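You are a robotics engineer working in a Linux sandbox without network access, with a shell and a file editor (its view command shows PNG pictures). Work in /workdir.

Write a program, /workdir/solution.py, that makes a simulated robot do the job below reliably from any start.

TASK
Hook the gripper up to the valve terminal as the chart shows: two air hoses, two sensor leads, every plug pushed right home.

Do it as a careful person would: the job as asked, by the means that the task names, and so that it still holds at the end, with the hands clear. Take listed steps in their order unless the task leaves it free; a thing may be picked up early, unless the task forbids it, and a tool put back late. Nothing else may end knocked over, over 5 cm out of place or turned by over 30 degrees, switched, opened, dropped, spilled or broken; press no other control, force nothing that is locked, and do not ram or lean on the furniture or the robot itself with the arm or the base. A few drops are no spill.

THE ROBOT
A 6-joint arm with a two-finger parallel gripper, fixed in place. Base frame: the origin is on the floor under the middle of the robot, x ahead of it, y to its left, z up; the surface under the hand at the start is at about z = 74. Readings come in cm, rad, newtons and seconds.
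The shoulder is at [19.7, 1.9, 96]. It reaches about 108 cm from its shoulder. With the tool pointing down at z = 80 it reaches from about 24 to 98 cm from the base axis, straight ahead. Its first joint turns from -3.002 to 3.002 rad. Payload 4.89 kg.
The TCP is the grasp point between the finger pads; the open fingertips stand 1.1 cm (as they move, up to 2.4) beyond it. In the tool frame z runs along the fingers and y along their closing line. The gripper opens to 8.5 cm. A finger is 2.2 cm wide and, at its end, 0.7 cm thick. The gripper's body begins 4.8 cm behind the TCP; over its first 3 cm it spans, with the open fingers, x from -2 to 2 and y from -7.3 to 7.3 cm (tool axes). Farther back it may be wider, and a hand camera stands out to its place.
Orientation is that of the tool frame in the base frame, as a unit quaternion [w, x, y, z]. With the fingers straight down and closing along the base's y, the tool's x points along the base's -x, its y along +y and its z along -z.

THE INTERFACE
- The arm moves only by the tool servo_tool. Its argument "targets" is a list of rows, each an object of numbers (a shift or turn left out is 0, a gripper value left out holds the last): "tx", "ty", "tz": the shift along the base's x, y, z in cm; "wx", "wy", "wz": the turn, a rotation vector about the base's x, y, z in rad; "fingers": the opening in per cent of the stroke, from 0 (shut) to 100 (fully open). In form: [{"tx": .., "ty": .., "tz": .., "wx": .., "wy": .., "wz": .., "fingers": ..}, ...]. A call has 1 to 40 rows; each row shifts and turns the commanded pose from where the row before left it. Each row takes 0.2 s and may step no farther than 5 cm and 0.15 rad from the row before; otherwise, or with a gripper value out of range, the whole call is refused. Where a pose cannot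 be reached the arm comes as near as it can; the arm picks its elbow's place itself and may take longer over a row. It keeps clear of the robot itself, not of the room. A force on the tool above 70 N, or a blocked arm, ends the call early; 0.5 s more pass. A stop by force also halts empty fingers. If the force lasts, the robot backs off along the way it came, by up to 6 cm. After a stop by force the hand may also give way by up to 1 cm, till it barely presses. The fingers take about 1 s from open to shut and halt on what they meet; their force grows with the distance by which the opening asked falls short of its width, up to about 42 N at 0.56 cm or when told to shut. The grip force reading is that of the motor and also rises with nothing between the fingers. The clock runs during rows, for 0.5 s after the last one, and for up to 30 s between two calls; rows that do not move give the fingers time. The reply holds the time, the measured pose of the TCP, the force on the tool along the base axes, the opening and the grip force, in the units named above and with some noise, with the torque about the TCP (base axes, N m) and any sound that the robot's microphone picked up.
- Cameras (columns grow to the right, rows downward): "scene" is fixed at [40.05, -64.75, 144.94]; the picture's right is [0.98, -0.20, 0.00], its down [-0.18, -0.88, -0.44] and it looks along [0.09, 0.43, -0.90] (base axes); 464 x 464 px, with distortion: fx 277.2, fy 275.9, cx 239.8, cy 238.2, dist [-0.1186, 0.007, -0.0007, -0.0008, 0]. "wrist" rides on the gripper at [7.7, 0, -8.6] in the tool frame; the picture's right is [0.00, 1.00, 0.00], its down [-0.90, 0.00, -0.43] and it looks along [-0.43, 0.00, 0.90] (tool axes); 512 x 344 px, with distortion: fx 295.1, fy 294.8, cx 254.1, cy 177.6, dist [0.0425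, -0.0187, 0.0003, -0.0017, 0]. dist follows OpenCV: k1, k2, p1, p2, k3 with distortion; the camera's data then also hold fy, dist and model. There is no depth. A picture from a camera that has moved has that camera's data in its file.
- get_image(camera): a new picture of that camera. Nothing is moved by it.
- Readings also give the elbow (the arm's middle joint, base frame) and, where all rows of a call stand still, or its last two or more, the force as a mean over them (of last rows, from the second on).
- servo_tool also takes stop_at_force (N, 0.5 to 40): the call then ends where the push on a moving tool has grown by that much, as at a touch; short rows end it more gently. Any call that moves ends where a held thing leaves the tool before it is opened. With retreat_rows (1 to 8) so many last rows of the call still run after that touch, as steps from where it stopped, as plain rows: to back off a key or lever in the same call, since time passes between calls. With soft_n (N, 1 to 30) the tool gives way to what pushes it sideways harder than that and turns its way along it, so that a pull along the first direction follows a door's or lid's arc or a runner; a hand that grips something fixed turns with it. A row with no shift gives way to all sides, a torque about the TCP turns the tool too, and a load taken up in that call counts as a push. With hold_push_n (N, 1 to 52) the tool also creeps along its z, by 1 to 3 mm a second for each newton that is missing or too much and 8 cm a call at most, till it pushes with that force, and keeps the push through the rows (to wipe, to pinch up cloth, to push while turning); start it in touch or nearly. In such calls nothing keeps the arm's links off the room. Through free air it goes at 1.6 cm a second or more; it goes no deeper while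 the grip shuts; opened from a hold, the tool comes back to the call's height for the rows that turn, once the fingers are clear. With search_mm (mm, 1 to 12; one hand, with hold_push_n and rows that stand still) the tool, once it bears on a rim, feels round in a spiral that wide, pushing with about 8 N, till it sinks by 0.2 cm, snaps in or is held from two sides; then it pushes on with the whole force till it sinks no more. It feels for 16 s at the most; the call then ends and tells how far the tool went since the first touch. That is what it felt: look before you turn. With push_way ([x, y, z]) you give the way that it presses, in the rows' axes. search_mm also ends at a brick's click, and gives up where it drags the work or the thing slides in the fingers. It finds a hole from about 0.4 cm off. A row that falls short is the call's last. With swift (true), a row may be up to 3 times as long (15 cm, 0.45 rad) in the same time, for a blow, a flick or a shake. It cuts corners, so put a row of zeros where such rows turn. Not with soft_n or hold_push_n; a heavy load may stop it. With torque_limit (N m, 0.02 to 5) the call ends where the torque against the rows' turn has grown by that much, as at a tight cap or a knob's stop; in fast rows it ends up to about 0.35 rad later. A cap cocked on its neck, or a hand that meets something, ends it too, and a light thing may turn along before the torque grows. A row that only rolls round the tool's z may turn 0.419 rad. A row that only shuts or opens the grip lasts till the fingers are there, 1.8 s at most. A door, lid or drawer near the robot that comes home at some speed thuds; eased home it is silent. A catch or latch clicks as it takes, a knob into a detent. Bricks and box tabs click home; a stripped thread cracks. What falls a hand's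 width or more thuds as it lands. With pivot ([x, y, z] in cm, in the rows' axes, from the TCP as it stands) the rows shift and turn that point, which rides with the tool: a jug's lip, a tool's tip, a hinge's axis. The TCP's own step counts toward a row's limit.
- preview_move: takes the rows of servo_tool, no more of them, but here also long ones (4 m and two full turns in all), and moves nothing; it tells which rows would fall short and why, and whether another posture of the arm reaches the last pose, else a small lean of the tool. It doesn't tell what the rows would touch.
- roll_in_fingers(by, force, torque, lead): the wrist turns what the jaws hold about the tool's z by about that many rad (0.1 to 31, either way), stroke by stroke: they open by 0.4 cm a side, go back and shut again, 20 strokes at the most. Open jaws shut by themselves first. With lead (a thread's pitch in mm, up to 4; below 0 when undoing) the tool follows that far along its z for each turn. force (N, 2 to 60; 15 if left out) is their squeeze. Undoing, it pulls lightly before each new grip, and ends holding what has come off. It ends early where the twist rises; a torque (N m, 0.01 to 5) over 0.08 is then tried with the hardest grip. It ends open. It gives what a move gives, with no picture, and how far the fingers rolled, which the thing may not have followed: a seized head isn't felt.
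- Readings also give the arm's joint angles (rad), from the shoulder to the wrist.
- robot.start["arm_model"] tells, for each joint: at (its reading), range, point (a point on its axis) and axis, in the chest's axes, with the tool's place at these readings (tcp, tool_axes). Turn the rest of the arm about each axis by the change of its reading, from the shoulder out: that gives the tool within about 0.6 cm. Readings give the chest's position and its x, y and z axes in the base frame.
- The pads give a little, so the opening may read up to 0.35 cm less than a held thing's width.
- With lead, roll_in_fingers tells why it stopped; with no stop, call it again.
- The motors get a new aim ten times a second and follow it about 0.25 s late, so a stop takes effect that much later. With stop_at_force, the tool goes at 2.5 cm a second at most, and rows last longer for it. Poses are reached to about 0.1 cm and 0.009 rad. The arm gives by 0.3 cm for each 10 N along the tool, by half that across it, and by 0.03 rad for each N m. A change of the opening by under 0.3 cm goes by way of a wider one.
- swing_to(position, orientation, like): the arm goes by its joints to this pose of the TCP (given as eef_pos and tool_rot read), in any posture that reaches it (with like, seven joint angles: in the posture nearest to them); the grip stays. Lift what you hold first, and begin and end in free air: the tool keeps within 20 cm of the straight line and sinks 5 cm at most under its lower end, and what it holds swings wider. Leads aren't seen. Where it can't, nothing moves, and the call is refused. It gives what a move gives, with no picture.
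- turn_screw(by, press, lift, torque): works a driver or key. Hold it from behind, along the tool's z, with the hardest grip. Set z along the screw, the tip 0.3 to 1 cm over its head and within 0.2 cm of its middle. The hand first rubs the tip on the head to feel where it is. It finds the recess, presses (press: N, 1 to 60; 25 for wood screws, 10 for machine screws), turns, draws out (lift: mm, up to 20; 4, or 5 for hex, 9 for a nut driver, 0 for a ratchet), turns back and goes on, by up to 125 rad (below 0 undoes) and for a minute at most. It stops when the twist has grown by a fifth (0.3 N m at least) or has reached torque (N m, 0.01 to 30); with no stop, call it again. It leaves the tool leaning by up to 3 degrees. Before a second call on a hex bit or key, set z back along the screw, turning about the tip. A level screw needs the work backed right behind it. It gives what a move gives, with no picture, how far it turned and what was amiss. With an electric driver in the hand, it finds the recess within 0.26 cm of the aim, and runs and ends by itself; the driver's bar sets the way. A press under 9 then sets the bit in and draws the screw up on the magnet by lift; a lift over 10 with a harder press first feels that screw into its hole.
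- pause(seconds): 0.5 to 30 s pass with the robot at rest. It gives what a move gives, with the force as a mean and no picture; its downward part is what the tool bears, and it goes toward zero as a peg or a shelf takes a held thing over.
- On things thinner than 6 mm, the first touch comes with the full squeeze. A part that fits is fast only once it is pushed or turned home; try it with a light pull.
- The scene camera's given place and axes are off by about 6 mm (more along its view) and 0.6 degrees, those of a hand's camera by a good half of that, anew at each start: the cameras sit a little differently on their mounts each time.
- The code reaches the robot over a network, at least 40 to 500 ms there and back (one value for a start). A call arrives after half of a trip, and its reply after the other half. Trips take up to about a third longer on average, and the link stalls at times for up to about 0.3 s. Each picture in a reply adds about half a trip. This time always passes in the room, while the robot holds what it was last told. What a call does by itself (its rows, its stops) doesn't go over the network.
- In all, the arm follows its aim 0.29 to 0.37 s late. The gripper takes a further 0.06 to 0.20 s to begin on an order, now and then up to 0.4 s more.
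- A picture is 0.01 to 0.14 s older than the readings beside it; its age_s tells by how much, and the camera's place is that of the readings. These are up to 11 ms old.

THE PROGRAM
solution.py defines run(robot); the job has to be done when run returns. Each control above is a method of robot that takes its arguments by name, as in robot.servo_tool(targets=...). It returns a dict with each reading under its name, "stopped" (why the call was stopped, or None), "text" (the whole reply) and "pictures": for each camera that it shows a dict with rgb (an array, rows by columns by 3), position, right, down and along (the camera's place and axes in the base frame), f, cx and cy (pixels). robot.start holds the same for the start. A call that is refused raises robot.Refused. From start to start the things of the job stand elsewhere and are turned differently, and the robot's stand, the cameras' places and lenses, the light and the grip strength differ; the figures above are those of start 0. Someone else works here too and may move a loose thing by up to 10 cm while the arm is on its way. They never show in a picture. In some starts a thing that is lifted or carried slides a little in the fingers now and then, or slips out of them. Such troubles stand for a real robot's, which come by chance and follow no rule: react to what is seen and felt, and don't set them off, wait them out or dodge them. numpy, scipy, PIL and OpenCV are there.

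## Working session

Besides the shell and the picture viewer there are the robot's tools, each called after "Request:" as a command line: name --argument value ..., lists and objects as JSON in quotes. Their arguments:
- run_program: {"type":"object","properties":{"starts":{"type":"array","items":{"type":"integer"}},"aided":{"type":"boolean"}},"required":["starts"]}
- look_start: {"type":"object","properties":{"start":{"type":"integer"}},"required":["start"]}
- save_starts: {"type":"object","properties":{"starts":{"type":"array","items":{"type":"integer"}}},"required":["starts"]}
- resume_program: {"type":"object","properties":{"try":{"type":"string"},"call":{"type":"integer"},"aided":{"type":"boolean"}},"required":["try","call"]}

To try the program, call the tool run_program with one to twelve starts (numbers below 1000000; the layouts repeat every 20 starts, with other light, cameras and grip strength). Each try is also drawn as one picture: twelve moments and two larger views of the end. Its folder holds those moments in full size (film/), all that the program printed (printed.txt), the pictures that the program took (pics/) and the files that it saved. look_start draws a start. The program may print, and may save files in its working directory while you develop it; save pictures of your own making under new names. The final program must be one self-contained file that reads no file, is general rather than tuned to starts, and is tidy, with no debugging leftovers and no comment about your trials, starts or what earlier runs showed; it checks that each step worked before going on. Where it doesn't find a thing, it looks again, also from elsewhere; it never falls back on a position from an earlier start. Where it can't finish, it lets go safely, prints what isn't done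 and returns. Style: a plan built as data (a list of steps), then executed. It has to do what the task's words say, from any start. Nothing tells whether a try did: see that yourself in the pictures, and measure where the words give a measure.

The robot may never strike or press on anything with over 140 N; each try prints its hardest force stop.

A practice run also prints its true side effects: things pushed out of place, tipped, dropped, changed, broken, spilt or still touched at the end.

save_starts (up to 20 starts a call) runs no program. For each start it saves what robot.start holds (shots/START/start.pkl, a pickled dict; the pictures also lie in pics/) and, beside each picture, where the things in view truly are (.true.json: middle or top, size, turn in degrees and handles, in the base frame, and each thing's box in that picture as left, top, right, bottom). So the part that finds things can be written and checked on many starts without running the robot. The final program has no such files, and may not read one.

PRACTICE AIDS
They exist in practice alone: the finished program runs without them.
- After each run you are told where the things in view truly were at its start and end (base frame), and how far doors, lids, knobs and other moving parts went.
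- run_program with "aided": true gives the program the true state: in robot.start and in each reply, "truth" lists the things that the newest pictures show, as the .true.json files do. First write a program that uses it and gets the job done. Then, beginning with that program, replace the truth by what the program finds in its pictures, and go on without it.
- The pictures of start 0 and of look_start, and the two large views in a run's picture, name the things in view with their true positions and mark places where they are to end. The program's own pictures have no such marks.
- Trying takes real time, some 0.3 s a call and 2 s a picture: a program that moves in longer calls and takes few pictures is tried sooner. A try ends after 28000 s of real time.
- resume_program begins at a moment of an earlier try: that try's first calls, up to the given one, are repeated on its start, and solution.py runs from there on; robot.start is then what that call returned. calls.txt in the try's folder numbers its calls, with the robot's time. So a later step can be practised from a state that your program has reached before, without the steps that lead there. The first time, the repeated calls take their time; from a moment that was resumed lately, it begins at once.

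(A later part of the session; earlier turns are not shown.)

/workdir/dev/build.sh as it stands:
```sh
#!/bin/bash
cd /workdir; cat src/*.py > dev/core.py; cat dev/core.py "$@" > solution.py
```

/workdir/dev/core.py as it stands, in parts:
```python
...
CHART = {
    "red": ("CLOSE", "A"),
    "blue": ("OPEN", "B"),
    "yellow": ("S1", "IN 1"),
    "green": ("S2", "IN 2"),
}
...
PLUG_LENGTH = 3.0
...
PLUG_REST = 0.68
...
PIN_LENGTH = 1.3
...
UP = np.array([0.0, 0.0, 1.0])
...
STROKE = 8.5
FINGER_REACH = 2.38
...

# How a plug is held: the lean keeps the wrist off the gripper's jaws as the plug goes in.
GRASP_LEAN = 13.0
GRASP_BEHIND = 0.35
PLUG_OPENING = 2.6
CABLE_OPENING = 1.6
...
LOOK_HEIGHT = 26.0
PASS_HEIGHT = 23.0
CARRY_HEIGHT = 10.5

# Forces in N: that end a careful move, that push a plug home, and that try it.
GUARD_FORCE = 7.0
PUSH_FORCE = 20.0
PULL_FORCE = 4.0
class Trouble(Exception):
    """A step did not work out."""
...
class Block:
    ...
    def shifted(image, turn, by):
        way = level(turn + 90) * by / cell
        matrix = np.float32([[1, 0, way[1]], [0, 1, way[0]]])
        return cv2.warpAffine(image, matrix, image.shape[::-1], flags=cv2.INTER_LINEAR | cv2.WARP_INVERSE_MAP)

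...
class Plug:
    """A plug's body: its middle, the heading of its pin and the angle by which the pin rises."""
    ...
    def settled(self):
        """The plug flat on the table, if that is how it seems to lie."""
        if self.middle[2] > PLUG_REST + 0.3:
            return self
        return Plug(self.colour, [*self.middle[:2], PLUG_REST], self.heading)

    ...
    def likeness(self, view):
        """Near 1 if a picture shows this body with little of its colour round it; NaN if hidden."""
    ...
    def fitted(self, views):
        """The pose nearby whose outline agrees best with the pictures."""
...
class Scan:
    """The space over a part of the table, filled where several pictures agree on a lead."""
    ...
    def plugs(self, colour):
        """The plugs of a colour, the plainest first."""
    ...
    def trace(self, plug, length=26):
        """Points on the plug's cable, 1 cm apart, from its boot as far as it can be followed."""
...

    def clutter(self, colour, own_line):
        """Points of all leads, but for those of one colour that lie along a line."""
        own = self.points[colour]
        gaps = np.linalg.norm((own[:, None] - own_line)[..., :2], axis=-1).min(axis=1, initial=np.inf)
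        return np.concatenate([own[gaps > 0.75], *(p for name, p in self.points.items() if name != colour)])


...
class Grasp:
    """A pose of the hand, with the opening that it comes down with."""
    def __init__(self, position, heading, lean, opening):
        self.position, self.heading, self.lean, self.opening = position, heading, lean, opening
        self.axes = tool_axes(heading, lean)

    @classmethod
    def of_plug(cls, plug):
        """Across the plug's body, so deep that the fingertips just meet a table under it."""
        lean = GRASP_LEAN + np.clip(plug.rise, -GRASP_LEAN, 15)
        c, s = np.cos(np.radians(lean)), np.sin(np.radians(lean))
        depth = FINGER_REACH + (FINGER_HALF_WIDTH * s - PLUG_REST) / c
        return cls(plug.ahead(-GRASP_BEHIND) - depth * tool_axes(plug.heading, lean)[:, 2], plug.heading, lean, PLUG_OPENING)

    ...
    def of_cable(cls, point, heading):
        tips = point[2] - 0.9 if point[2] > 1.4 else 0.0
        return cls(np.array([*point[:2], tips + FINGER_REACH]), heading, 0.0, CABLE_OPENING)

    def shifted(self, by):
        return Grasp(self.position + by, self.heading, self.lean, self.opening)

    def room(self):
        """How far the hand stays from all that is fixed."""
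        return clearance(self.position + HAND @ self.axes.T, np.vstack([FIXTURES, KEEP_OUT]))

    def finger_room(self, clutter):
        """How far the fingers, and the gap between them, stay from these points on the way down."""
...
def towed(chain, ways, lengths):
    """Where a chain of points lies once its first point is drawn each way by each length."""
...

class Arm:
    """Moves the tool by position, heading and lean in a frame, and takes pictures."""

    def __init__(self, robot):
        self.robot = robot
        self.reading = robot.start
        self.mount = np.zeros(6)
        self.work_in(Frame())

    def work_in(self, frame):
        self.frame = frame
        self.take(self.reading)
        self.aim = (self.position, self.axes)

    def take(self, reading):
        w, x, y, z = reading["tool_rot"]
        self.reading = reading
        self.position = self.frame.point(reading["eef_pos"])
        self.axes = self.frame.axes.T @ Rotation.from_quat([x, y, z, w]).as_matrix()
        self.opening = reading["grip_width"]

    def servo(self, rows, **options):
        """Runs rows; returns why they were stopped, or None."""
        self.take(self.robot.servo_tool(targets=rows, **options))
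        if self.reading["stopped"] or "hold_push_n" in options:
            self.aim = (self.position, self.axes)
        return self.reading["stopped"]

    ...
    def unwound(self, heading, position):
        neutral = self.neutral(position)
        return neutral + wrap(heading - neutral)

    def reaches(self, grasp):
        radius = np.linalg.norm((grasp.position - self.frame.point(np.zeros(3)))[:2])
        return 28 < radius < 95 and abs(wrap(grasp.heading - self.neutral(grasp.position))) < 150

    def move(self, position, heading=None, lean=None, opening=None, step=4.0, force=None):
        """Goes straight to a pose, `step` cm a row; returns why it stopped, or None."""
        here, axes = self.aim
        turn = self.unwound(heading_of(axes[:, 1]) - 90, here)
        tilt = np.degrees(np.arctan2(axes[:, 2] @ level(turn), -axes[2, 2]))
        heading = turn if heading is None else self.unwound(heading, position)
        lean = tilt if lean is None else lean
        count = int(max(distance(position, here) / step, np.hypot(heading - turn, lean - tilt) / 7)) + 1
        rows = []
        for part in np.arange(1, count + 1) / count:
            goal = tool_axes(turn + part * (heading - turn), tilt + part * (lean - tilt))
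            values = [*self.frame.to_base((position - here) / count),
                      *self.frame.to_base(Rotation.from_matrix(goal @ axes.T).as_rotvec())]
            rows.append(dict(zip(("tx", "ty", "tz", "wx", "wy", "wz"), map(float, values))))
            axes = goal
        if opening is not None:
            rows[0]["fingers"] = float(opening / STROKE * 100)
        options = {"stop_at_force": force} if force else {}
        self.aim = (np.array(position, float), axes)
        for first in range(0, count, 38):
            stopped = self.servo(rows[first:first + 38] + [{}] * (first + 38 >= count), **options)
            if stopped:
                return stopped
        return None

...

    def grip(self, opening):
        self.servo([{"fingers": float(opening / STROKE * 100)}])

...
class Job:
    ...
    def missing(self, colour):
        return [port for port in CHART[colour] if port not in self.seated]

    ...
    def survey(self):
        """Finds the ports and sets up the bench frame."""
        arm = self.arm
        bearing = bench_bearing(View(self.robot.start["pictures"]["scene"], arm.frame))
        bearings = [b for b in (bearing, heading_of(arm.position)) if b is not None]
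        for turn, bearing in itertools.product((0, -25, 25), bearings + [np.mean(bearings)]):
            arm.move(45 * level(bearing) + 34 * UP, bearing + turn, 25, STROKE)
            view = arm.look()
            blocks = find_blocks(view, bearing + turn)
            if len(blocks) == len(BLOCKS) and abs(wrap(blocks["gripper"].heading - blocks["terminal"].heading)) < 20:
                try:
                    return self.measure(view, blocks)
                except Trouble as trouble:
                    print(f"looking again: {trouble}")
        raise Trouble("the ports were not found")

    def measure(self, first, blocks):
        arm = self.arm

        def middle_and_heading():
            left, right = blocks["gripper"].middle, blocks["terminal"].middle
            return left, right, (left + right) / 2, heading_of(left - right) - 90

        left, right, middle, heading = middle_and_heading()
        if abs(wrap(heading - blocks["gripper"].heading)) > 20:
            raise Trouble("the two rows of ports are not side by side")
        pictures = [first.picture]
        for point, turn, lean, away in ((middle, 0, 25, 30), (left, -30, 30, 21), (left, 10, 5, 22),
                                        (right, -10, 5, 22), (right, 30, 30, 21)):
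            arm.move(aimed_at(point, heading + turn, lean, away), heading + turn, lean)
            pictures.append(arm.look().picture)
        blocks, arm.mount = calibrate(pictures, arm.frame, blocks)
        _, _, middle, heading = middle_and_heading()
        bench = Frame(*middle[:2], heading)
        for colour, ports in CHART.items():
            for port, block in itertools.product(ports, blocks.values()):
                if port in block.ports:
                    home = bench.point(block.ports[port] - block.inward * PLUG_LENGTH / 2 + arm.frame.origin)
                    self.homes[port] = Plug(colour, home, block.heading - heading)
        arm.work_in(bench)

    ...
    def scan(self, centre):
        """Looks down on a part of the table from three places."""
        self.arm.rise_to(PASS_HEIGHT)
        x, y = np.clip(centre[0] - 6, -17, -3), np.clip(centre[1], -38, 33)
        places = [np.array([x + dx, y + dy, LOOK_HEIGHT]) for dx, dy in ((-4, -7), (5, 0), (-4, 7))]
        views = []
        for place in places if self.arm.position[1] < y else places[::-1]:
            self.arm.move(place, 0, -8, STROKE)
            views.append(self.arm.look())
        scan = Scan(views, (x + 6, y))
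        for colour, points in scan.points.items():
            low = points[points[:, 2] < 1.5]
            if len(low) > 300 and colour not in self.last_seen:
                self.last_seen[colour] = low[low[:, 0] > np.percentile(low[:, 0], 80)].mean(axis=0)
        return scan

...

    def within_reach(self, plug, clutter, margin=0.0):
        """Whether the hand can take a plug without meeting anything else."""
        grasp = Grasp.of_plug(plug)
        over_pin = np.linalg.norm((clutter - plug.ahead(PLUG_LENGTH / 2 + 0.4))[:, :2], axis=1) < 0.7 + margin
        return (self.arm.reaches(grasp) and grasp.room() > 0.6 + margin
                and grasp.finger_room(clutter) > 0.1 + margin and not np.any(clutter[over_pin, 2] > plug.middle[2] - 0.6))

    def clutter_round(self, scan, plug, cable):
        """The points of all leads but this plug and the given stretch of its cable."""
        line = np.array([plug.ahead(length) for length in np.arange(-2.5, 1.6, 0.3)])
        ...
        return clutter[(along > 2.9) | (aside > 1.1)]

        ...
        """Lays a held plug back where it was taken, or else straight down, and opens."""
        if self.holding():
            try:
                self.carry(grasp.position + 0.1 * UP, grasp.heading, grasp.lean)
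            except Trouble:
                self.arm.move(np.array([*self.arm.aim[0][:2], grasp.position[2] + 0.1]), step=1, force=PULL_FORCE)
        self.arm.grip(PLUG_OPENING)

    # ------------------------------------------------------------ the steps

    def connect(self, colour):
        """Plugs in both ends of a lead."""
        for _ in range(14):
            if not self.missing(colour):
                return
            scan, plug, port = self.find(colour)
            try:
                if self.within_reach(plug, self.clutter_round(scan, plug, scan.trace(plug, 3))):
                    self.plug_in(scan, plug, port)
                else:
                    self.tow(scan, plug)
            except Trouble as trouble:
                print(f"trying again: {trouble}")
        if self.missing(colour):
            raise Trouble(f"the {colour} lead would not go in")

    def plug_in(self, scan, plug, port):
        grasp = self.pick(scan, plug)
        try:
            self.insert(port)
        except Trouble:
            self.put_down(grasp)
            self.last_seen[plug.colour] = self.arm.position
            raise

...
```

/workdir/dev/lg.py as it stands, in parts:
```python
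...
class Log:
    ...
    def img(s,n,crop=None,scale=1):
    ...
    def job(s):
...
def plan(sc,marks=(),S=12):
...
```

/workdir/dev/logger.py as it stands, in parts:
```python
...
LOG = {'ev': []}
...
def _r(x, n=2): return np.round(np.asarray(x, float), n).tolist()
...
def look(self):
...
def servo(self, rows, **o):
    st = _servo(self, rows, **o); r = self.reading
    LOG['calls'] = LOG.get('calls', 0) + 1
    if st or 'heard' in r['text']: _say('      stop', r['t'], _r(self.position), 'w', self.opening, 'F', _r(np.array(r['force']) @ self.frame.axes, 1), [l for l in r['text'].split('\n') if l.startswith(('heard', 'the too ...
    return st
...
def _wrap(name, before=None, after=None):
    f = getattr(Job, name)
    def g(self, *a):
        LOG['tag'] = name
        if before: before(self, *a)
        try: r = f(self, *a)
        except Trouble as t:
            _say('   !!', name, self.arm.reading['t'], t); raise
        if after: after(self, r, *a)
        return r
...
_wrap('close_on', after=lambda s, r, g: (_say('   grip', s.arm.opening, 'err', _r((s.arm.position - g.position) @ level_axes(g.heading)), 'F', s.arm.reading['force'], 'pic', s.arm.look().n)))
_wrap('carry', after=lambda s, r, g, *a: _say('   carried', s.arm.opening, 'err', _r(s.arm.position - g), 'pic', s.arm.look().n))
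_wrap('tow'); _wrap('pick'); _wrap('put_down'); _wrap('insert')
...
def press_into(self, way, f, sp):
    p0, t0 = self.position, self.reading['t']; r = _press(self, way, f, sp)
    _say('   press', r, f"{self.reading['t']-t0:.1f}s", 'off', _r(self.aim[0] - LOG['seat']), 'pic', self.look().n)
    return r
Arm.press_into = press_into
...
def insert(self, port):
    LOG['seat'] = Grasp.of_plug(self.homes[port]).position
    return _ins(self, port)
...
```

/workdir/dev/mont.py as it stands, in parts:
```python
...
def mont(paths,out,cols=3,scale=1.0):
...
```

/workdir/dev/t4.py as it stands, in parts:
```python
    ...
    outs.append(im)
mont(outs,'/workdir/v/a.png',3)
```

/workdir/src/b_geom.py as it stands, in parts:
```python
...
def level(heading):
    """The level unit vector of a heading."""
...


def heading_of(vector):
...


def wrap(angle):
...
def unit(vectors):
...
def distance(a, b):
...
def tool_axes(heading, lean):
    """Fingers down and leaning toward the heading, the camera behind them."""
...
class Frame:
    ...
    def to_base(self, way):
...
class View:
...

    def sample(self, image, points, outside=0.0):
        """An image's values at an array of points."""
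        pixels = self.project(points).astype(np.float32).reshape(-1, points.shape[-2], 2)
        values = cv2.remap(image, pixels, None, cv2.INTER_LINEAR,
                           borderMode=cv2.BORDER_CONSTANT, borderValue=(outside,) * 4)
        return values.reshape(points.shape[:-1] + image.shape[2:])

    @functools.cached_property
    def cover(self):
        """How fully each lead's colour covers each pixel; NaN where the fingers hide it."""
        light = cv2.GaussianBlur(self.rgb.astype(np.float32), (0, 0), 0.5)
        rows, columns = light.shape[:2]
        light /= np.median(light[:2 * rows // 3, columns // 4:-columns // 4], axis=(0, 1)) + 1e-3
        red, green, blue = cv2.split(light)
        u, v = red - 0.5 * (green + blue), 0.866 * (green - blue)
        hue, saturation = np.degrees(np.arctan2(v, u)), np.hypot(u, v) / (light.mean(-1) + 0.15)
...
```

```bash
cd /workdir && python - <<'E'
import re
def sub(p,a,b,n=1):
    s=open(p).read(); assert a in s,(p,a); open(p,'w').write(s.replace(a,b))
def between(p,a,b,new):
    s=open(p).read(); i=s.index(a); j=s.index(b,i); open(p,'w').write(s[:i]+new+s[j:])
H,D,E,F=[f'/workdir/src/{x}.py' for x in('a_head','d_leads','e_hand','f_job')]
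between(H,'# How a plug is held','PLUG_OPENING','''# How a plug is held. At the ports before the gripper's jaws the hand leans more, to clear them.
GRASP_LEAN = 4.0
GRASP_LEAN_AT = {"S2": 12.0, "OPEN": 12.0}
GRASP_BEHIND = 0.4
''')
sub(H,'''# Forces in N: that end a careful move, that push a plug home, and that try it.
''','''# Forces in N: that tell a touch, that end a careful move, that push a plug home, and that try it.
TOUCH_FORCE = 3.0
''')
between(D,'    def clutter(self','\n\n\n','''    def clutter(self, plug, cable):
        """The points of all leads, but for those that are this plug or this stretch of cable."""
        body = [plug.ahead(length) for length in np.arange(-1.2, 1.3, 0.3)]
        ends = [plug.ahead(length) for length in (-2.4, -2.1, -1.8, 1.8, 2.1, 2.4)]
        parts = [(self.points[plug.colour], body, 1.15), (self.points[plug.colour], ends, 0.8)]
        line = np.vstack([cable, (cable[1:] + cable[:-1]) / 2])
        kept = []
        for colour, points in self.points.items():
            known = [(body, 1.15), (ends, 0.8)] + [(line, 0.7)] * (colour == plug.colour)
            explained = sum(np.any([view.hides(points, np.array(spots), radius) for spots, radius in known], axis=0).astype(int)
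                            for view in self.views)
            kept.append(points[explained < 2])
        return np.concatenate(kept)''')
sub(D,'''        parts = [(self.points[plug.colour], body, 1.15), (self.points[plug.colour], ends, 0.8)]
''','')
sub('/workdir/src/b_geom.py','''    @functools.cached_property''','''    def hides(self, points, spots, radius):
        """Which points fall, in this picture, on balls round the spots."""
        offsets = spots - self.position
        along = unit(points - self.position) @ offsets.T
        return np.any((offsets ** 2).sum(axis=1) - along ** 2 < radius ** 2, axis=1)

    @functools.cached_property''')
sub(E,'''    def of_plug(cls, plug):''','''    def of_plug(cls, plug, port):''')
sub(E,"lean = GRASP_LEAN + np.clip(plug.rise, -GRASP_LEAN, 15)","lean = GRASP_LEAN_AT.get(port, GRASP_LEAN) + np.clip(plug.rise, -20, 20)")
sub(E,"FINGER_HALF_WIDTH * s - PLUG_REST","FINGER_HALF_WIDTH * abs(s) - PLUG_REST")
sub(E,'''        self.take(self.reading)
        self.aim = (self.position, self.axes)
''','''        self.take(self.reading)
''')
sub(E,'''        if self.reading["stopped"] or "hold_push_n" in options:
            self.aim = (self.position, self.axes)
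''','')
between(E,'    def move(self','    def grip(','''    def turns(self, position, heading, lean):
        """The tool's axes, in small steps from its present attitude to another."""
        first = np.array([self.unwound(heading_of(self.axes[:, 1]) - 90, self.position), 0.0])
        first[1] = np.degrees(np.arctan2(self.axes[:, 2] @ level(first[0]), -self.axes[2, 2]))
        change = np.array([self.unwound(heading, position), lean]) - first
        return first, change

    def move(self, position, attitude=None, opening=None, step=4.0, force=None):
        """Goes straight to a position, and to a heading and lean; returns why it stopped, or None."""
        heading = self.unwound(heading_of(self.axes[:, 1]) - 90, self.position)
        first = np.array([heading, np.degrees(np.arctan2(self.axes[:, 2] @ level(heading), -self.axes[2, 2]))])
        change = np.zeros(2) if attitude is None else [self.unwound(attitude[0], position), attitude[1]] - first
        count = int(max(distance(position, self.position) / step, np.linalg.norm(change) / 7)) + 1
        rows, axes = [], self.axes
        for part in np.arange(1, count + 1) / count:
            goal = axes if attitude is None else tool_axes(*(first + part * change))
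            values = [*self.frame.to_base((position - self.position) / count),
                      *self.frame.to_base(Rotation.from_matrix(goal @ axes.T).as_rotvec())]
            rows.append(dict(zip(("tx", "ty", "tz", "wx", "wy", "wz"), map(float, values))))
            axes = goal
        if opening is not None:
            rows[0]["fingers"] = percent_open(opening)
        options = {"stop_at_force": force} if force else {}
        for start in range(0, count, 38):
            stopped = self.servo(rows[start:start + 38] + [{}] * (start + 38 >= count), **options)
            if stopped:
                return stopped
        return None

    def shift(self, by, **options):
        return self.move(self.position + by, **options)

    def rise_to(self, height):
        if self.position[2] < height - 0.5:
            self.shift((height - self.position[2]) * UP)

''')
between(E,'    def turns(self','    def move(self','')
sub(E,'[{"fingers": float(opening / STROKE * 100)}]','[{"fingers": percent_open(opening)}]')
sub(E,'class Arm:','''def percent_open(opening):
    return float(min(opening / STROKE, 1.0) * 100)


class Arm:''')
sub(E,'''        self.axes = tool_axes(heading, lean)
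''','''        self.attitude, self.axes = (heading, lean), tool_axes(heading, lean)
''')
sub(F,"bearing + turn, 25, STROKE)","(bearing + turn, 25), STROKE)")
sub(F,"away), heading + turn, lean)","away), (heading + turn, lean))")
between(F,"        x, y = np.clip(centre[0] - 6","        for colour, points in scan","""        x, y = np.clip(centre[0], -14, 0), np.clip(centre[1], -38, 32)
        side = 1 if self.arm.position[1] > y else -1
        views = []
        for back, aside, lean in ((-6, 8 * side, -2), (2, 0, -20), (-6, -8 * side, -2)):
            self.arm.move(np.array([x + back, y + aside, LOOK_HEIGHT]), (0, lean), STROKE)
            views.append(self.arm.look())
        scan = Scan(views, (x, y))
""")
between(F,"    def within_reach","    # ------------------------------------------------------------ the steps",'''    def within_reach(self, plug, port, clutter, margin=0.0):
        """Whether the hand can take a plug without meeting anything else."""
        grasp = Grasp.of_plug(plug, port)
        over_pin = np.linalg.norm((clutter - plug.ahead(PLUG_LENGTH / 2 + 0.4))[:, :2], axis=1) < 1.2 + margin
        return (self.arm.reaches(grasp) and grasp.room() > 0.6 + margin
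                and grasp.finger_room(clutter) > margin and not np.any(clutter[over_pin, 2] > plug.middle[2]))

    def plan_tow(self, scan, plug, port):
        """The grasp on a plug's cable and the pull that bring the plug best into the open."""
        cable = scan.trace(plug)
        others = scan.clutter(plug, cable)
        anchors = [self.homes[name].middle for name in CHART[plug.colour] if name in self.seated]
        best, lowest = None, np.inf
        for i in range(1, len(cable) - 1):
            tangent = heading_of(cable[i - 1] - cable[i + 1])
            near = scan.clutter(plug, cable[max(i - 3, 0):i + 4])
            grasps = [Grasp.of_cable(cable[i], tangent + turn) for turn in (0, 180)]
            grasps = [g for g in grasps if self.arm.reaches(g) and g.room() > 0.6 and g.finger_room(near) > 0]
            if not grasps:
                continue
            grasp = min(grasps, key=lambda g: abs(wrap(g.heading)))
            chain = np.vstack([cable[i::-1], plug.ahead(0.5)]) * [1, 1, 0]
            ways = np.array([level(tangent + 180 + turn) for turn in range(-80, 81, 16)])
            for pull, moved in towed(chain, ways, (4, 6, 8, 11, 14, 17, 20)):
                cost = 1.5 * np.linalg.norm(pull) + 0.5 * pull @ level(tangent) + 0.6 * i + 3 * grasp.position[2]
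                cost += 3 * sum(max(distance(cable[i] + pull, a) - distance(cable[i], a), 0) for a in anchors)
                there = Plug(plug.colour, moved[-1] + UP * PLUG_REST, heading_of(moved[-1] - moved[-2]))
                if cost > lowest or there.middle[0] < -18 or abs(there.middle[1]) > 40:
                    continue
                path = [grasp.shifted(part * pull + UP) for part in (0.33, 0.67, 1)]
                if not all(self.arm.reaches(g) and g.room() > 0.6 and g.position[0] > -30 for g in path):
                    continue
                cost += sum(weight * (not self.within_reach(there, port, others, margin))
                            for margin, weight in ((0, 30), (0.7, 10), (1.5, 8)))
                cost += 4 * sum(g.finger_room(others) < 0 for g in path)
                if cost < lowest:
                    best, lowest = (grasp, pull, there), cost
        if best is None:
            raise Trouble(f"the hand cannot get at the {plug.colour} plug or its cable")
        return best

    def tow(self, scan, plug, port):
        """Draws a plug into the open by its cable."""
        arm = self.arm
        grasp, pull, there = self.plan_tow(scan, plug, port)
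        self.hover(grasp)
        self.close_on(grasp)
        if not (arm.shift(1.5 * UP, force=GUARD_FORCE) or arm.shift(pull, step=2, force=GUARD_FORCE)):
            arm.shift(-1.2 * UP, step=0.5, force=TOUCH_FORCE)
        arm.grip(CABLE_OPENING + 0.4)
        self.last_seen[plug.colour] = there.middle

    # ------------------------------------------------------ handling a plug

    def hover(self, grasp):
        self.arm.move(np.array([*grasp.position[:2], PASS_HEIGHT]), grasp.attitude, grasp.opening)
        if self.arm.move(grasp.position + 6.5 * UP):
            raise Trouble("the hand met something on its way down")

    def close_on(self, grasp):
        """Comes down, till the fingertips touch the table if the grasp lies on it, and shuts."""
        arm = self.arm
        on_table = grasp.position[2] < FINGER_REACH + 0.4
        if not arm.move(grasp.position + 2 * UP, grasp.attitude, step=1, force=GUARD_FORCE):
            arm.move(grasp.position - 0.6 * on_table * UP, step=0.2, force=TOUCH_FORCE)
        if arm.position[2] > grasp.position[2] + 0.25:
            raise Trouble("the fingers met something on their way down")
        arm.grip(0)

    def holding(self):
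        return 1.1 < self.arm.opening < 1.8

    def pick(self, scan, plug, port):
        """Takes a plug, after a last look at it; returns the grasp."""
        self.hover(Grasp.of_plug(plug, port))
        view = self.arm.look()
        if not plug.likeness(view) > 0.4:
            raise Trouble(f"the {plug.colour} plug is no longer where it was")
        grasp = Grasp.of_plug(plug.fitted([*scan.views, view]).settled(), port)
        self.close_on(grasp)
        if not self.holding():
            self.arm.grip(PLUG_OPENING)
            raise Trouble(f"the fingers did not close on the {plug.colour} plug alone")
        return grasp

    def carry(self, goal, lane):
        """Takes the held plug to a pose, by a lane in front of the blocks."""
        arm = self.arm
        x, y, z = arm.position
        height, ahead = max(CARRY_HEIGHT, z), (0, goal.lean)
        legs = [((x, y, height), None), ((min(x, lane), y, height), ahead), ((lane, goal.position[1], height), ahead),
                ((*goal.position[:2], height), goal.attitude), (goal.position, goal.attitude)]
        for place, attitude in legs:
            stopped = arm.move(np.array(place), attitude, step=2, force=GUARD_FORCE)
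            if not self.holding():
                raise Trouble("the plug slipped out of the fingers")
            if stopped:
                raise Trouble("the plug or its cable caught on something")

    def insert(self, port):
        """Pushes the held plug home, tries it with a light pull and lets go."""
        arm, home = self.arm, self.homes[port]
        seat = Grasp.of_plug(home, port)
        before = seat.shifted(0.1 * UP - (PIN_LENGTH + 1.0) * home.way)
        self.carry(before, lane=-15 if len(self.missing(home.colour)) > 1 else -8)
        for spiral_mm in (5, 10):
            arm.move(before.position + 0.7 * home.way, seat.attitude, step=0.3, force=GUARD_FORCE)
            snapped = arm.press_into(home.way, PUSH_FORCE, spiral_mm)
            deepest = arm.position
            if snapped or (seat.position - deepest) @ home.way < 0.4:
                stopped = arm.shift(-0.8 * home.way, step=0.1, force=PULL_FORCE)
                if stopped and self.holding() and (deepest - arm.position) @ home.way < 0.3:
                    self.seated.add(port)
                    arm.grip(PLUG_OPENING - 0.2)
                    arm.shift(8 * UP - 1.5 * home.way)
                    return
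            arm.shift((before.position - arm.position) @ home.way * home.way, step=0.5, force=2 * GUARD_FORCE)
            if not self.holding():
                raise Trouble("the plug slipped out of the fingers")
        raise Trouble(f"the plug did not snap into {port}")

    def put_down(self, grasp):
        """Lays a held plug back where it was taken, or else straight down, and opens."""
        arm = self.arm
        if self.holding():
            try:
                self.carry(grasp.shifted(UP), lane=-8)
            except Trouble as trouble:
                print(f"putting the plug down here: {trouble}")
            arm.shift((grasp.position[2] - arm.position[2]) * UP, step=0.5, force=TOUCH_FORCE)
        arm.grip(PLUG_OPENING)

''')
sub(F,"if self.within_reach(plug, self.clutter_round(scan, plug, scan.trace(plug, 3))):","if self.within_reach(plug, port, scan.clutter(plug, scan.trace(plug, 3))):")
sub(F,"self.tow(scan, plug)","self.tow(scan, plug, port)")
sub(F,"grasp = self.pick(scan, plug)","grasp = self.pick(scan, plug, port)")
G='/workdir/dev/logger.py'
sub(G,"_r(self.aim[0] - LOG['seat'])","_r(self.position - LOG['seat'])")
sub(G,"Grasp.of_plug(self.homes[port])","Grasp.of_plug(self.homes[port], port)")
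sub(G,"_r(s.arm.position - g),","_r(s.arm.position - g.position),")
sub(G,"        if before: before(self, *a)\n        try: r = f(self, *a)","        try: r = f(self, *a, **k)")
sub(G,"def g(self, *a):","def g(self, *a, **k):")
sub(G,"    if st or 'heard' in r['text']:","    quiet = o.get('stop_at_force') in (TOUCH_FORCE, PULL_FORCE) or 'snap' in r['text']\n    if (st or 'heard' in r['text']) and not (quiet and st and ('changed by' in st or 'sank' in st)):")
sub(G,"'pic', self.look().n)\n    return r","'w', self.opening, 'pic', self.look().n)\n    return r")
E
dev/build.sh dev/logger.py && python -c "import solution" && cat > dev/t9.py <<'E'
from lg import *
import time
L=Log('010_start2'); j=L.job()
for n,c in ((18,'red'),(23,'red'),(57,'yellow'),(62,'yellow'),(75,'yellow'),(96,'green')):
    sc=L.scan(n); ps=[p for p in sc.plugs(c) if p.middle[2]<3]; p=min(ps,key=lambda p:abs(p.middle[1])); g=Grasp.of_plug(p,'A'); cl=sc.clutter(p,sc.trace(p,3))
    t=time.time(); r=j.plan_tow(sc,p,'A')
    print(n,p.middle.round(1),j.arm.reaches(g),round(g.room(),2),round(g.finger_room(cl),2),j.within_reach(p,'A',cl),r[0].position.round(1),r[1].round(1),round(time.time()-t,1))
E
cd dev; python t9.py
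```

```text
18 [ -9.8 -15.5   0.7] True 0.71 4.62 True [-11.6 -12.5   2.4] [-2.8  2.9  0. ] 0.3
23 [-12.9 -10.3   0.7] True 3.1 4.61 True [-14.6  -7.2   2.4] [-1.9  3.5  0. ] 0.3
57 [-8.1 25.2  0.7] True 2.87 0.91 True [-10.6  22.8   2.4] [-3.1 -2.5  0. ] 0.3
62 [-12.3  21.1   0.7] True 3.62 3.96 True [-15.   18.9   2.4] [-3.4 -2.2  0. ] 0.3
75 [-6.  25.6  0.7] True 1.83 4.44 True [-5.9 22.1  2.4] [-7.9 -1.2  0. ] 0.3
96 [ -6.2 -21.1   0.7] True 0.2 4.05 False [-10.7 -11.6   2.4] [-11.   -0.9   0. ] 0.2
```

```bash
cd /workdir && cat > dev/sum.sh <<'E'
#!/bin/bash
# compact digest of run logs
for d in /workdir/runs/$1; do echo "== $(basename $d)"; python3 - "$d" <<'P'
import sys,re
out=[]
for l in open(sys.argv[1]+'/log.txt'):
    l=l.rstrip()
    m=re.match(r't(\d+) find (\w+) \[(.*?), (.*?), (.*?)\] (h\S+) (r\S+) -> (.*) pics \[(\d+)',l)
    if m: out.append(f"\nt{m[1]} {m[2][0]} ({m[3]},{m[4]}{'' if m[5]=='0.7' else ','+m[5]+' '+m[7]}) {m[6]}>{m[8]} #{m[9]}"); continue
    m=re.match(r'\s+grip (\S+) err \[(.*?), (.*?), (.*?)\]',l)
    if m: out.append(f" g{m[1]}"+(f" ez{m[4]}" if abs(float(m[4]))>.15 else '')); continue
    m=re.match(r'\s+carried (\S+)',l)
    if m: out.append(f" c{m[1]}"); continue
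    m=re.match(r'\s+press (\w+) (\S+) off \[(.*?)\] w (\S+) pic (\d+)',l)
    if m: out.append(f" {'SNAP' if m[1]=='True' else 'NOSNAP #'+m[5]} {m[2]} [{m[3].replace(' ','')}]"); continue
    out.append(' '+re.sub(r'stopped in row \d+: ','',l.strip()).replace('the force on the tool changed by as much as was asked; th','guard').replace(', ',',')[:150])
print(''.join(out).strip())
P
done
E
chmod +x dev/sum.sh
```

```text
(no output)
```

Request:
run_program --starts '[1,3,4,6]'

```text
start 1: the program ran to its end; ended at 632 s after 326 calls; force stops 0; side effects: none; picture: runs/013_start1/film.png
truly, at the start (base frame, cm): yellow sensor lead middle [88.6, -0.6, 74.3]; yellow plug middle [94.9, -13.1, 74.6], turned -163.0 degrees; yellow plug middle [90.3, -14.5, 74.6], turned -163.0 degrees; blue air hose middle [71.6, -5.0, 74.3]; blue plug middle [79.4, -14.2, 74.7], turned -151.0 degrees; blue plug middle [75.2, -16.5, 74.7], turned -151.0 degrees; red air hose middle [39.6, -51.0, 74.3]; red plug middle [49.2, -56.7, 74.7], turned -119.0 degrees; red plug middle [46.9, -60.9, 74.7], turned -119.0 degrees; green sensor lead middle [20.4, -43.0, 74.3]; green plug middle [33.4, -48.3, 74.6], turned -122.0 degrees; green plug middle [30.8, -52.4, 74.6], turned -122.0 degrees; t-nut middle [2.1, -64.3, 75.4], turned -49.0 degrees; knurled screw middle [8.8, -73.2, 76.5], turned -135.0 degrees; knurled screw middle [5.3, -76.7, 76.5], turned -135.0 degrees
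truly, at the end (base frame, cm): yellow sensor lead middle [52.5, -21.1, 76.1]; yellow plug middle [70.0, -19.5, 78.5], turned -135.0 degrees; yellow plug middle [50.3, -39.1, 78.5], turned -135.0 degrees; blue air hose middle [51.1, -23.0, 76.8]; blue plug middle [64.9, -24.6, 78.5], turned -135.0 degrees; blue plug middle [52.9, -36.6, 78.5], turned -135.0 degrees; red air hose middle [52.8, -21.3, 76.5]; red plug middle [62.3, -27.1, 78.5], turned -135.0 degrees; red plug middle [55.4, -34.1, 78.5], turned -135.0 degrees; green sensor lead middle [49.8, -23.4, 76.3]; green plug middle [67.4, -22.0, 78.5], turned -135.0 degrees; green plug middle [47.8, -41.7, 78.5], turned -135.0 degrees; hook-up chart middle [86.9, -42.9, 92.8], turned -144.0 degrees
All eight plugs are home.

start 3: the program ran to its end; ended at 652 s after 320 calls; force stops 0; side effects: none; picture: runs/013_start3/film.png
truly, at the start (base frame, cm): yellow sensor lead middle [68.2, -1.9, 74.3]; yellow plug middle [77.7, -12.1, 74.6], turned -147.0 degrees; yellow plug middle [73.7, -14.8, 74.7], turned -147.0 degrees; blue air hose middle [69.0, -10.7, 74.4]; blue plug middle [73.6, -21.8, 74.7], turned -167.0 degrees; blue plug middle [68.9, -22.8, 74.7], turned -171.0 degrees; red air hose middle [25.2, -39.0, 74.4]; red plug middle [32.9, -48.1, 74.7], turned -151.0 degrees; red plug middle [28.7, -50.4, 74.7], turned -152.0 degrees; green sensor lead middle [25.7, -48.6, 74.3]; green plug middle [37.4, -56.3, 74.6], turned -133.0 degrees; green plug middle [34.1, -59.8, 74.6], turned -133.0 degrees
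truly, at the end (base frame, cm): yellow sensor lead middle [44.8, -30.0, 76.0]; yellow plug middle [62.9, -26.6, 78.5], turned -135.0 degrees; yellow plug middle [43.0, -45.9, 78.5], turned -135.0 degrees; blue air hose middle [44.3, -29.9, 76.6]; blue plug middle [57.8, -31.7, 78.5], turned -135.0 degrees; blue plug middle [45.8, -43.7, 78.5], turned -135.0 degrees; red air hose middle [43.7, -29.9, 76.1]; red plug middle [55.3, -34.2, 78.5], turned -135.0 degrees; red plug middle [48.3, -41.1, 78.5], turned -135.0 degrees; green sensor lead middle [42.7, -30.4, 76.3]; green plug middle [60.4, -29.1, 78.5], turned -135.0 degrees; green plug middle [40.7, -48.8, 78.5], turned -136.0 degrees; hook-up chart middle [77.6, -53.3, 92.8], turned -145.0 degrees
trying again: the hand cannot get at the green plug or its cable
All eight plugs are home.

start 4: the program ran to its end; ended at 653 s after 342 calls; force stops 0; side effects: none; picture: runs/013_start4/film.png
truly, at the start (base frame, cm): yellow sensor lead middle [79.5, -16.2, 74.3]; yellow plug middle [86.9, -28.5, 74.6], turned -118.0 degrees; blue air hose middle [58.3, -8.2, 74.3]; blue plug middle [70.2, -7.7, 74.7], turned -99.0 degrees; blue plug middle [69.5, -12.4, 74.7], turned -99.0 degrees; red air hose middle [27.8, -39.2, 74.3]; red plug middle [39.7, -40.4, 74.7], turned -107.0 degrees; red plug middle [38.3, -45.0, 74.7], turned -107.0 degrees; green sensor lead middle [28.9, -54.8, 74.3]; green plug middle [42.4, -58.6, 74.6], turned -116.0 degrees; green plug middle [40.3, -63.0, 74.6], turned -116.0 degrees; hook-up chart middle [76.4, -54.1, 92.8], turned -130.0 degrees
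truly, at the end (base frame, cm): yellow sensor lead middle [52.4, -20.8, 76.5]; yellow plug middle [70.0, -19.5, 78.5], turned -135.0 degrees; yellow plug middle [50.3, -39.1, 78.5], turned -135.0 degrees; blue air hose middle [51.1, -23.0, 76.8]; blue plug middle [64.9, -24.6, 78.5], turned -135.0 degrees; blue plug middle [52.9, -36.6, 78.5], turned -136.0 degrees; red air hose middle [50.9, -22.6, 76.5]; red plug middle [62.3, -27.1, 78.5], turned -135.0 degrees; red plug middle [55.4, -34.1, 78.6], turned -135.0 degrees; green sensor lead middle [49.3, -23.7, 76.8]; green plug middle [67.4, -22.0, 78.5], turned -135.0 degrees; green plug middle [47.8, -41.7, 78.5], turned -135.0 degrees; hook-up chart middle [76.4, -54.1, 92.8], turned -130.0 degrees
All eight plugs are home.

start 6: the program ran to its end; ended at 721 s after 354 calls; force stops 0; side effects: none; picture: runs/013_start6/film.png
truly, at the start (base frame, cm): yellow sensor lead middle [76.3, -21.9, 74.3]; yellow plug middle [88.4, -28.9, 74.6], turned -130.0 degrees; blue air hose middle [61.8, -25.6, 74.3]; blue plug middle [73.7, -27.2, 74.7], turned -109.0 degrees; blue plug middle [72.1, -31.8, 74.7], turned -109.0 degrees; red air hose middle [43.4, -59.9, 74.6]; red plug middle [53.9, -65.5, 74.7], turned -131.0 degrees; red plug middle [50.7, -69.6, 74.7], turned -132.0 degrees; green sensor lead middle [44.3, -66.7, 74.3]; green plug middle [48.8, -80.0, 74.6], turned -171.0 degrees; green plug middle [44.1, -80.7, 74.6], turned -171.0 degrees
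truly, at the end (base frame, cm): yellow sensor lead middle [58.8, -35.6, 76.2]; yellow plug middle [77.0, -33.7, 78.5], turned -134.0 degrees; yellow plug middle [57.4, -53.3, 78.5], turned -135.0 degrees; blue air hose middle [58.2, -37.0, 77.0]; blue plug middle [72.0, -38.7, 78.5], turned -135.0 degrees; blue plug middle [60.0, -50.7, 78.5], turned -136.0 degrees; red air hose middle [58.4, -36.3, 76.5]; red plug middle [69.4, -41.3, 78.5], turned -135.0 degrees; red plug middle [62.5, -48.2, 78.5], turned -135.0 degrees; green sensor lead middle [56.9, -37.4, 76.5]; green plug middle [74.5, -36.2, 78.5], turned -135.0 degrees; green plug middle [54.9, -55.8, 78.5], turned -135.0 degrees; hook-up chart middle [87.6, -63.0, 92.8], turned -126.0 degrees
trying again: the hand cannot get at the green plug or its cable
All eight plugs are home.
```

```bash
cd /workdir; dev/sum.sh '013_*'
```

```text
== 013_start1
t23 r (10.3,-25.3) h16>CLOSE #6 tow [1.0,-26.0,2.4] h-14 pull [-14.0,-0.4,0.0] to red [-3.0,-26.2,0.7] h1 r0 g0.44
t54 r (-3.6,-25.9) h14>CLOSE #11 g1.6 c1.6 SNAP 5.0s [0.35,0.07,0.15]
t121 r (-13.0,-13.8) h-65>A #23 g1.6 c1.6 SNAP 4.4s [0.11,0.05,0.08]
t177 b (0.2,21.5) h-16>B #35 tow [-5.1,23.0,2.4] h-14 pull [-5.2,3.0,0.0] to blue [-5.0,23.3,0.7] h-23 r0 g0.41
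t204 b (-4.8,24.3) h-15>B #40 g1.58 c1.58 SNAP 4.8s [0.19,0.0,0.11]
t272 b (-12.9,14.2) h56>OPEN #52 g1.61 c1.61 SNAP 4.6s [0.28,0.1,0.13]
t318 y (9.4,33.7) h-26>IN 1 #60 tow [3.7,36.8,2.4] h-26 pull [-10.9,-1.1,0.0] to yellow [-0.3,36.1,0.7] h0 r0 g0.31
t348 y (-1.3,32.7) h-22>IN 1 #65 g1.48 c1.48 SNAP 5.8s [0.19,0.07,0.21]
t423 y (-1.8,23.6) h58>S1 #77 tow [-10.4,11.9,2.4] h48 pull [-13.5,-3.8,0.0] to yellow [-10.1,13.7,0.7] h37 r0 g0.28
t461 y (-23.9,11.9) h90>S1 #86 g1.47 c1.47 SNAP 5.2s [0.03,0.04,0.1]
t515 g (-6.9,-30.7) h11>S2 #94 g1.47 c1.28 SNAP 7.2s [0.19,0.04,0.63]
t583 g (-9.4,-25.8) h-69>IN 2 #102 g1.47 c1.47 SNAP 5.3s [0.07,0.03,0.11]
== 013_start3
t25 r (-7.4,-20.7) h-15>CLOSE #6 g1.62 c1.58 SNAP 4.5s [0.06,-0.04,0.02]
t85 r (-9.5,-25.2) h-82>A #14 tow [-10.1,-21.7,2.4] h-80 pull [-3.6,7.2,0.0] to red [-12.0,-18.2,0.7] h-66 r0 g0.34
t119 r (-12.6,-17.9) h-79>A #19 g1.61 c1.61 SNAP 4.8s [0.12,-0.05,0.13]
t182 b (0.2,22.8) h-35>B #31 g1.59 c1.59 SNAP 4.8s [0.15,0.01,0.12]
t247 b (-5.7,19.2) h47>OPEN #39 tow [-16.0,7.7,2.4] h55 pull [-4.5,-6.6,0.0] to blue [-10.8,13.7,0.7] h48 r0 g0.37
t279 b (-10.0,12.5) h48>OPEN #44 g1.61 c1.61 SNAP 4.5s [0.2,-0.06,0.12]
t333 y (-10.6,10.8,1.6 r-15) h80>IN 1 #56 g1.35 c1.31 stop 386.1 [-2.01,-12.19,7.2] w 1.31 F [-1.8,-1.3,-0.5] ['the tool went since the first touch: [0.78,-0.83,0.8]'] it sank and bears again,or is held f NOSNAP #63 11.0s [0.01,-0.09,0.9]
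t405 y (-6.2,24.4) h73>S1 #68 g1.49 c1.49 SNAP 6.1s [0.19,-0.02,0.19]
t458 g (1.5,-23.4) h2>S2 #76 tow [-3.0,-23.4,2.4] h-0 pull [-7.7,-2.2,0.0] to green [-5.8,-24.4,0.7] h13 r0 g0.26
t488 g (-5.7,-25.6) h-28>S2 #81 g1.5 c1.5 SNAP 5.6s [0.19,-0.03,0.15]
t554 g (-1.9,-22.9) h-50>IN 2 #89 !! plan_tow 554.0 the hand cannot get at the green plug or its cable !! tow 554.0 the hand cannot get at the green plug or its cable
t560 g (-1.9,-22.9) h-51>IN 2 #93 tow [-11.2,-10.6,2.4] h-49 pull [-16.2,5.0,0.0] to green [-12.5,-11.2,0.7] h-31 r0 g0.27
t595 g (-23.4,-12.0) h-81>IN 2 #98 g1.48 c1.48 SNAP 5.4s [0.03,-0.01,0.14]
== 013_start4
t22 r (-8.0,-20.6) h28>CLOSE #6 g1.62 c1.62 SNAP 4.6s [0.22,-0.04,0.19]
t79 r (-12.2,-15.9) h-65>A #14 g1.6 c1.6 SNAP 4.3s [0.02,-0.06,0.16]
t136 b (-6.8,20.3) h36>B #26 tow [-12.7,15.7,2.4] h40 pull [-5.9,0.8,0.0] to blue [-11.0,17.7,0.7] h23 r0 g0.42
t164 b (-12.4,20.8) h39>B #31 tow [-15.1,18.6,2.4] h37 pull [-4.8,-6.4,0.0] to blue [-17.4,15.3,0.7] h52 r0 g0.35
t192 b (-14.5,13.2) h13>B #36 g1.62 c1.62 SNAP 4.4s [0.25,-0.06,0.16]
t245 b (-15.0,14.9) h74>OPEN #44 g1.58 c1.58 SNAP 4.2s [0.16,0.0,0.18]
t292 y (16.9,21.3) h15>IN 1 #52 tow [-3.9,24.3,2.4] h-15 pull [-13.6,14.6,0.0] to yellow [-1.2,24.5,0.7] h-26 r0 g0.32
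t325 y (1.4,29.4) h-10>IN 1 #57 tow [-12.0,36.8,2.4] h-22 pull [-14.9,-13.3,0.0] to yellow [-14.2,33.1,0.7] h22 r0 g0.32
t358 y (-12.6,26.0) h47>IN 1 #62 g1.49 c1.49 SNAP 5.8s [0.17,-0.04,0.21]
t421 y (-10.9,26.0) h90>S1 #70 g1.48 c1.48 SNAP 4.6s [0.16,-0.05,0.17]
t471 g (6.7,-31.6) h19>S2 #78 tow [2.5,-33.0,2.4] h19 pull [-3.8,-1.3,0.0] to green [3.4,-32.7,0.7] h19 r0 g0.24
t498 g (2.9,-32.7) h11>S2 #83 g1.5 c1.5 SNAP 5.7s [0.28,-0.05,0.24]
t574 g (-1.8,-23.7) h-58>IN 2 #95 tow [-10.8,-11.1,2.4] h-50 pull [-11.6,7.8,0.0] to green [-9.8,-13.0,0.7] h-46 r0 g0.26
t606 g (-11.6,-14.4) h-46>IN 2 #100 g1.49 c1.49 SNAP 5.3s [0.07,-0.08,0.24]
== 013_start6
t27 r (4.9,-23.2) h5>CLOSE #6 tow [-2.6,-23.7,2.4] h1 pull [-16.4,4.4,0.0] to red [-11.3,-21.4,0.7] h-14 r0 g0.35
t61 r (-11.4,-16.1) h28>CLOSE #11 g1.58 c1.58 SNAP 4.5s [0.28,-0.03,0.13]
t119 r (-10.0,-16.1) h-57>A #19 g1.6 c1.6 SNAP 5.8s [0.23,0.05,0.11]
t189 b (-6.1,13.4) h25>B #35 tow [-9.3,11.9,2.4] h27 pull [-3.9,-0.8,0.0] to blue [-9.4,12.2,0.7] h17 r0 g0.36
t219 b (-9.8,12.6) h31>B #40 g1.62 c1.62 SNAP 4.8s [0.17,0.01,0.11]
t276 b (-12.0,13.2) h58>OPEN #48 g1.62 c1.62 SNAP 4.8s [0.13,0.01,0.19]
t326 y (3.7,22.3) h5>IN 1 #56 tow [-7.7,21.2,2.4] h7 pull [-12.9,-5.5,0.0] to yellow [-9.4,20.0,0.7] h18 r0 g0.31
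t360 y (-9.3,18.0) h20>IN 1 #61 g1.49 c1.49 SNAP 5.6s [0.14,-0.01,0.18]
t423 y (-0.5,21.9) h47>S1 #69 tow [-10.2,9.8,2.4] h47 pull [-12.0,-7.3,0.0] to yellow [-9.1,11.7,0.7] h44 r0 g0.28
t457 y (-13.0,11.2) h58>S1 #74 g1.48 c1.48 SNAP 5.5s [0.12,-0.01,0.2]
t510 g (11.3,-37.0) h-33>S2 #82 tow [2.9,-30.8,2.4] h-37 pull [-8.8,6.6,0.0] to green [2.9,-30.8,0.7] h-37 r0 g0.38
t550 g (2.7,-30.3) h-41>S2 #91 g1.55 c1.47 SNAP 5.4s [0.23,0.04,0.2]
t626 g (-4.5,-23.7) h-59>IN 2 #99 !! plan_tow 626.1 the hand cannot get at the green plug or its cable !! tow 626.1 the hand cannot get at the green plug or its cable
t633 g (-4.5,-23.7) h-62>IN 2 #103 tow [-10.9,-13.0,2.4] h-54 pull [-11.0,8.6,0.0] to green [-12.0,-12.8,0.7] h-46 r0 g0.31
t668 g (-14.3,-14.4) h-48>IN 2 #108 g1.48 c1.48 SNAP 5.6s [0.16,0.02,0.19]
```

```bash
cd /workdir && cat > dev/t9.py <<'E'
from lg import *
for s in (1,3,4,6):
    L=Log(f'013_start{s}'); last=[e for e in L.ev if e['k']=='scan'][-1]; vs=[L.view(i) for i in last['views']]
    o=[]
    for port,h in L.homes.items():
        p=h.fitted(vs); o.append(f"{port}:{(p.middle-h.middle).round(2).tolist()}")
    print(s,' '.join(o).replace(', ',','))
out=[]
for s,n,c in ((3,89,'green'),(6,99,'green'),(3,56,'yellow')):
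    L=Log(f'013_start{s}'); j=L.job()
    sc=L.scan(n); ps=[p for p in sc.plugs(c) if p.middle[2]<3]; p=min(ps,key=lambda p:abs(p.middle[1])); g=Grasp.of_plug(p,'A'); cb=sc.trace(p)
    o=[]
    for i in range(1,len(cb)-1):
        t=heading_of(cb[i-1]-cb[i+1]); G=Grasp.of_cable(cb[i],t); o.append(f"{i}:z{cb[i][2]:.1f}/{G.room():.1f}/{G.finger_room(sc.clutter(p,cb[max(i-3,0):i+4])):.1f}")
    print(s,' '.join(o))
    out.append(plan(sc,[p,g,cb],S=11.6))
    out.append(L.img(n+1))
L=Log('013_start3')
out=out[0::2]+out[1::2]
mont(out[:3],'/workdir/v/a.png',3); mont(out[3:]+[L.img(n) for n in (61,62,63)],'/workdir/v/b.png',3)
a,b=cv2.imread('/workdir/v/a.png'),cv2.imread('/workdir/v/b.png'); cv2.imwrite('/workdir/v/a.png',np.vstack([np.pad(a,((0,0),(0,b.shape[1]-a.shape[1]),(0,0))),b]))
E
cd dev; python t9.py
```

```text
1 CLOSE:[0.12,-0.02,0.15] A:[0.17,0.02,0.05] OPEN:[0.13,-0.03,0.1] B:[0.16,0.01,-0.01] S1:[0.05,-0.09,0.26] IN 1:[0.16,-0.01,0.01] S2:[0.02,-0.02,0.11] IN 2:[0.17,0.01,0.04]
3 CLOSE:[0.12,-0.05,0.23] A:[0.16,-0.0,0.06] OPEN:[0.12,-0.09,0.18] B:[0.14,0.01,0.04] S1:[0.06,-0.13,0.27] IN 1:[-0.29,-0.03,0.04] S2:[0.04,-0.12,0.25] IN 2:[0.16,0.05,0.03]
4 CLOSE:[0.08,-0.04,0.17] A:[0.1,-0.01,0.14] OPEN:[0.08,-0.04,0.16] B:[0.12,0.0,0.06] S1:[0.01,-0.09,0.24] IN 1:[0.11,-0.0,0.02] S2:[0.06,-0.05,0.17] IN 2:[0.15,-0.03,-0.0]
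6 CLOSE:[0.14,-0.07,0.17] A:[0.12,0.0,0.19] OPEN:[0.14,-0.09,0.15] B:[0.13,0.01,0.16] S1:[0.05,-0.15,0.23] IN 1:[0.07,-0.0,0.16] S2:[0.08,-0.09,0.19] IN 2:[0.11,0.02,0.18]
3 1:z0.5/0.0/2.5 2:z0.3/0.0/2.5 3:z0.3/0.0/2.5 4:z0.3/0.0/2.0 5:z0.3/0.0/1.8 6:z0.3/0.0/1.3 7:z0.3/0.0/0.4 8:z0.3/0.0/-0.4 9:z0.3/0.0/-0.9 10:z0.3/0.1/-0.7 11:z0.3/0.5/-0.5 12:z0.3/0.9/-0.2 13:z0.3/1.4/-0.1 14:z0.3/1.9/-0.2 15:z0.3/2.5/-1.0 16:z0.3/3.5/-1.1 17:z0.7/4.5/-1.1 18:z0.7/5.3/-1.1 19:z0.7/5.9/-1.1 20:z0.3/6.3/-1.0 21:z0.3/6.6/-1.1 22:z1.1/6.8/-1.0
6 1:z0.7/0.2/2.6 2:z0.3/0.0/2.5 3:z0.3/0.0/2.5 4:z0.3/0.0/2.3 5:z0.3/0.0/1.8 6:z0.3/0.0/1.2 7:z0.3/0.0/0.8 8:z0.3/0.5/0.4 9:z0.3/0.6/0.2 10:z0.3/1.0/-0.2 11:z0.3/1.6/-0.6 12:z0.3/2.1/-0.9 13:z0.3/2.5/-1.1 14:z0.3/3.0/-1.1 15:z0.7/3.7/-1.1
3 1:z2.8/2.3/-0.9 2:z2.8/2.5/-0.9 3:z2.8/2.9/-1.0
```

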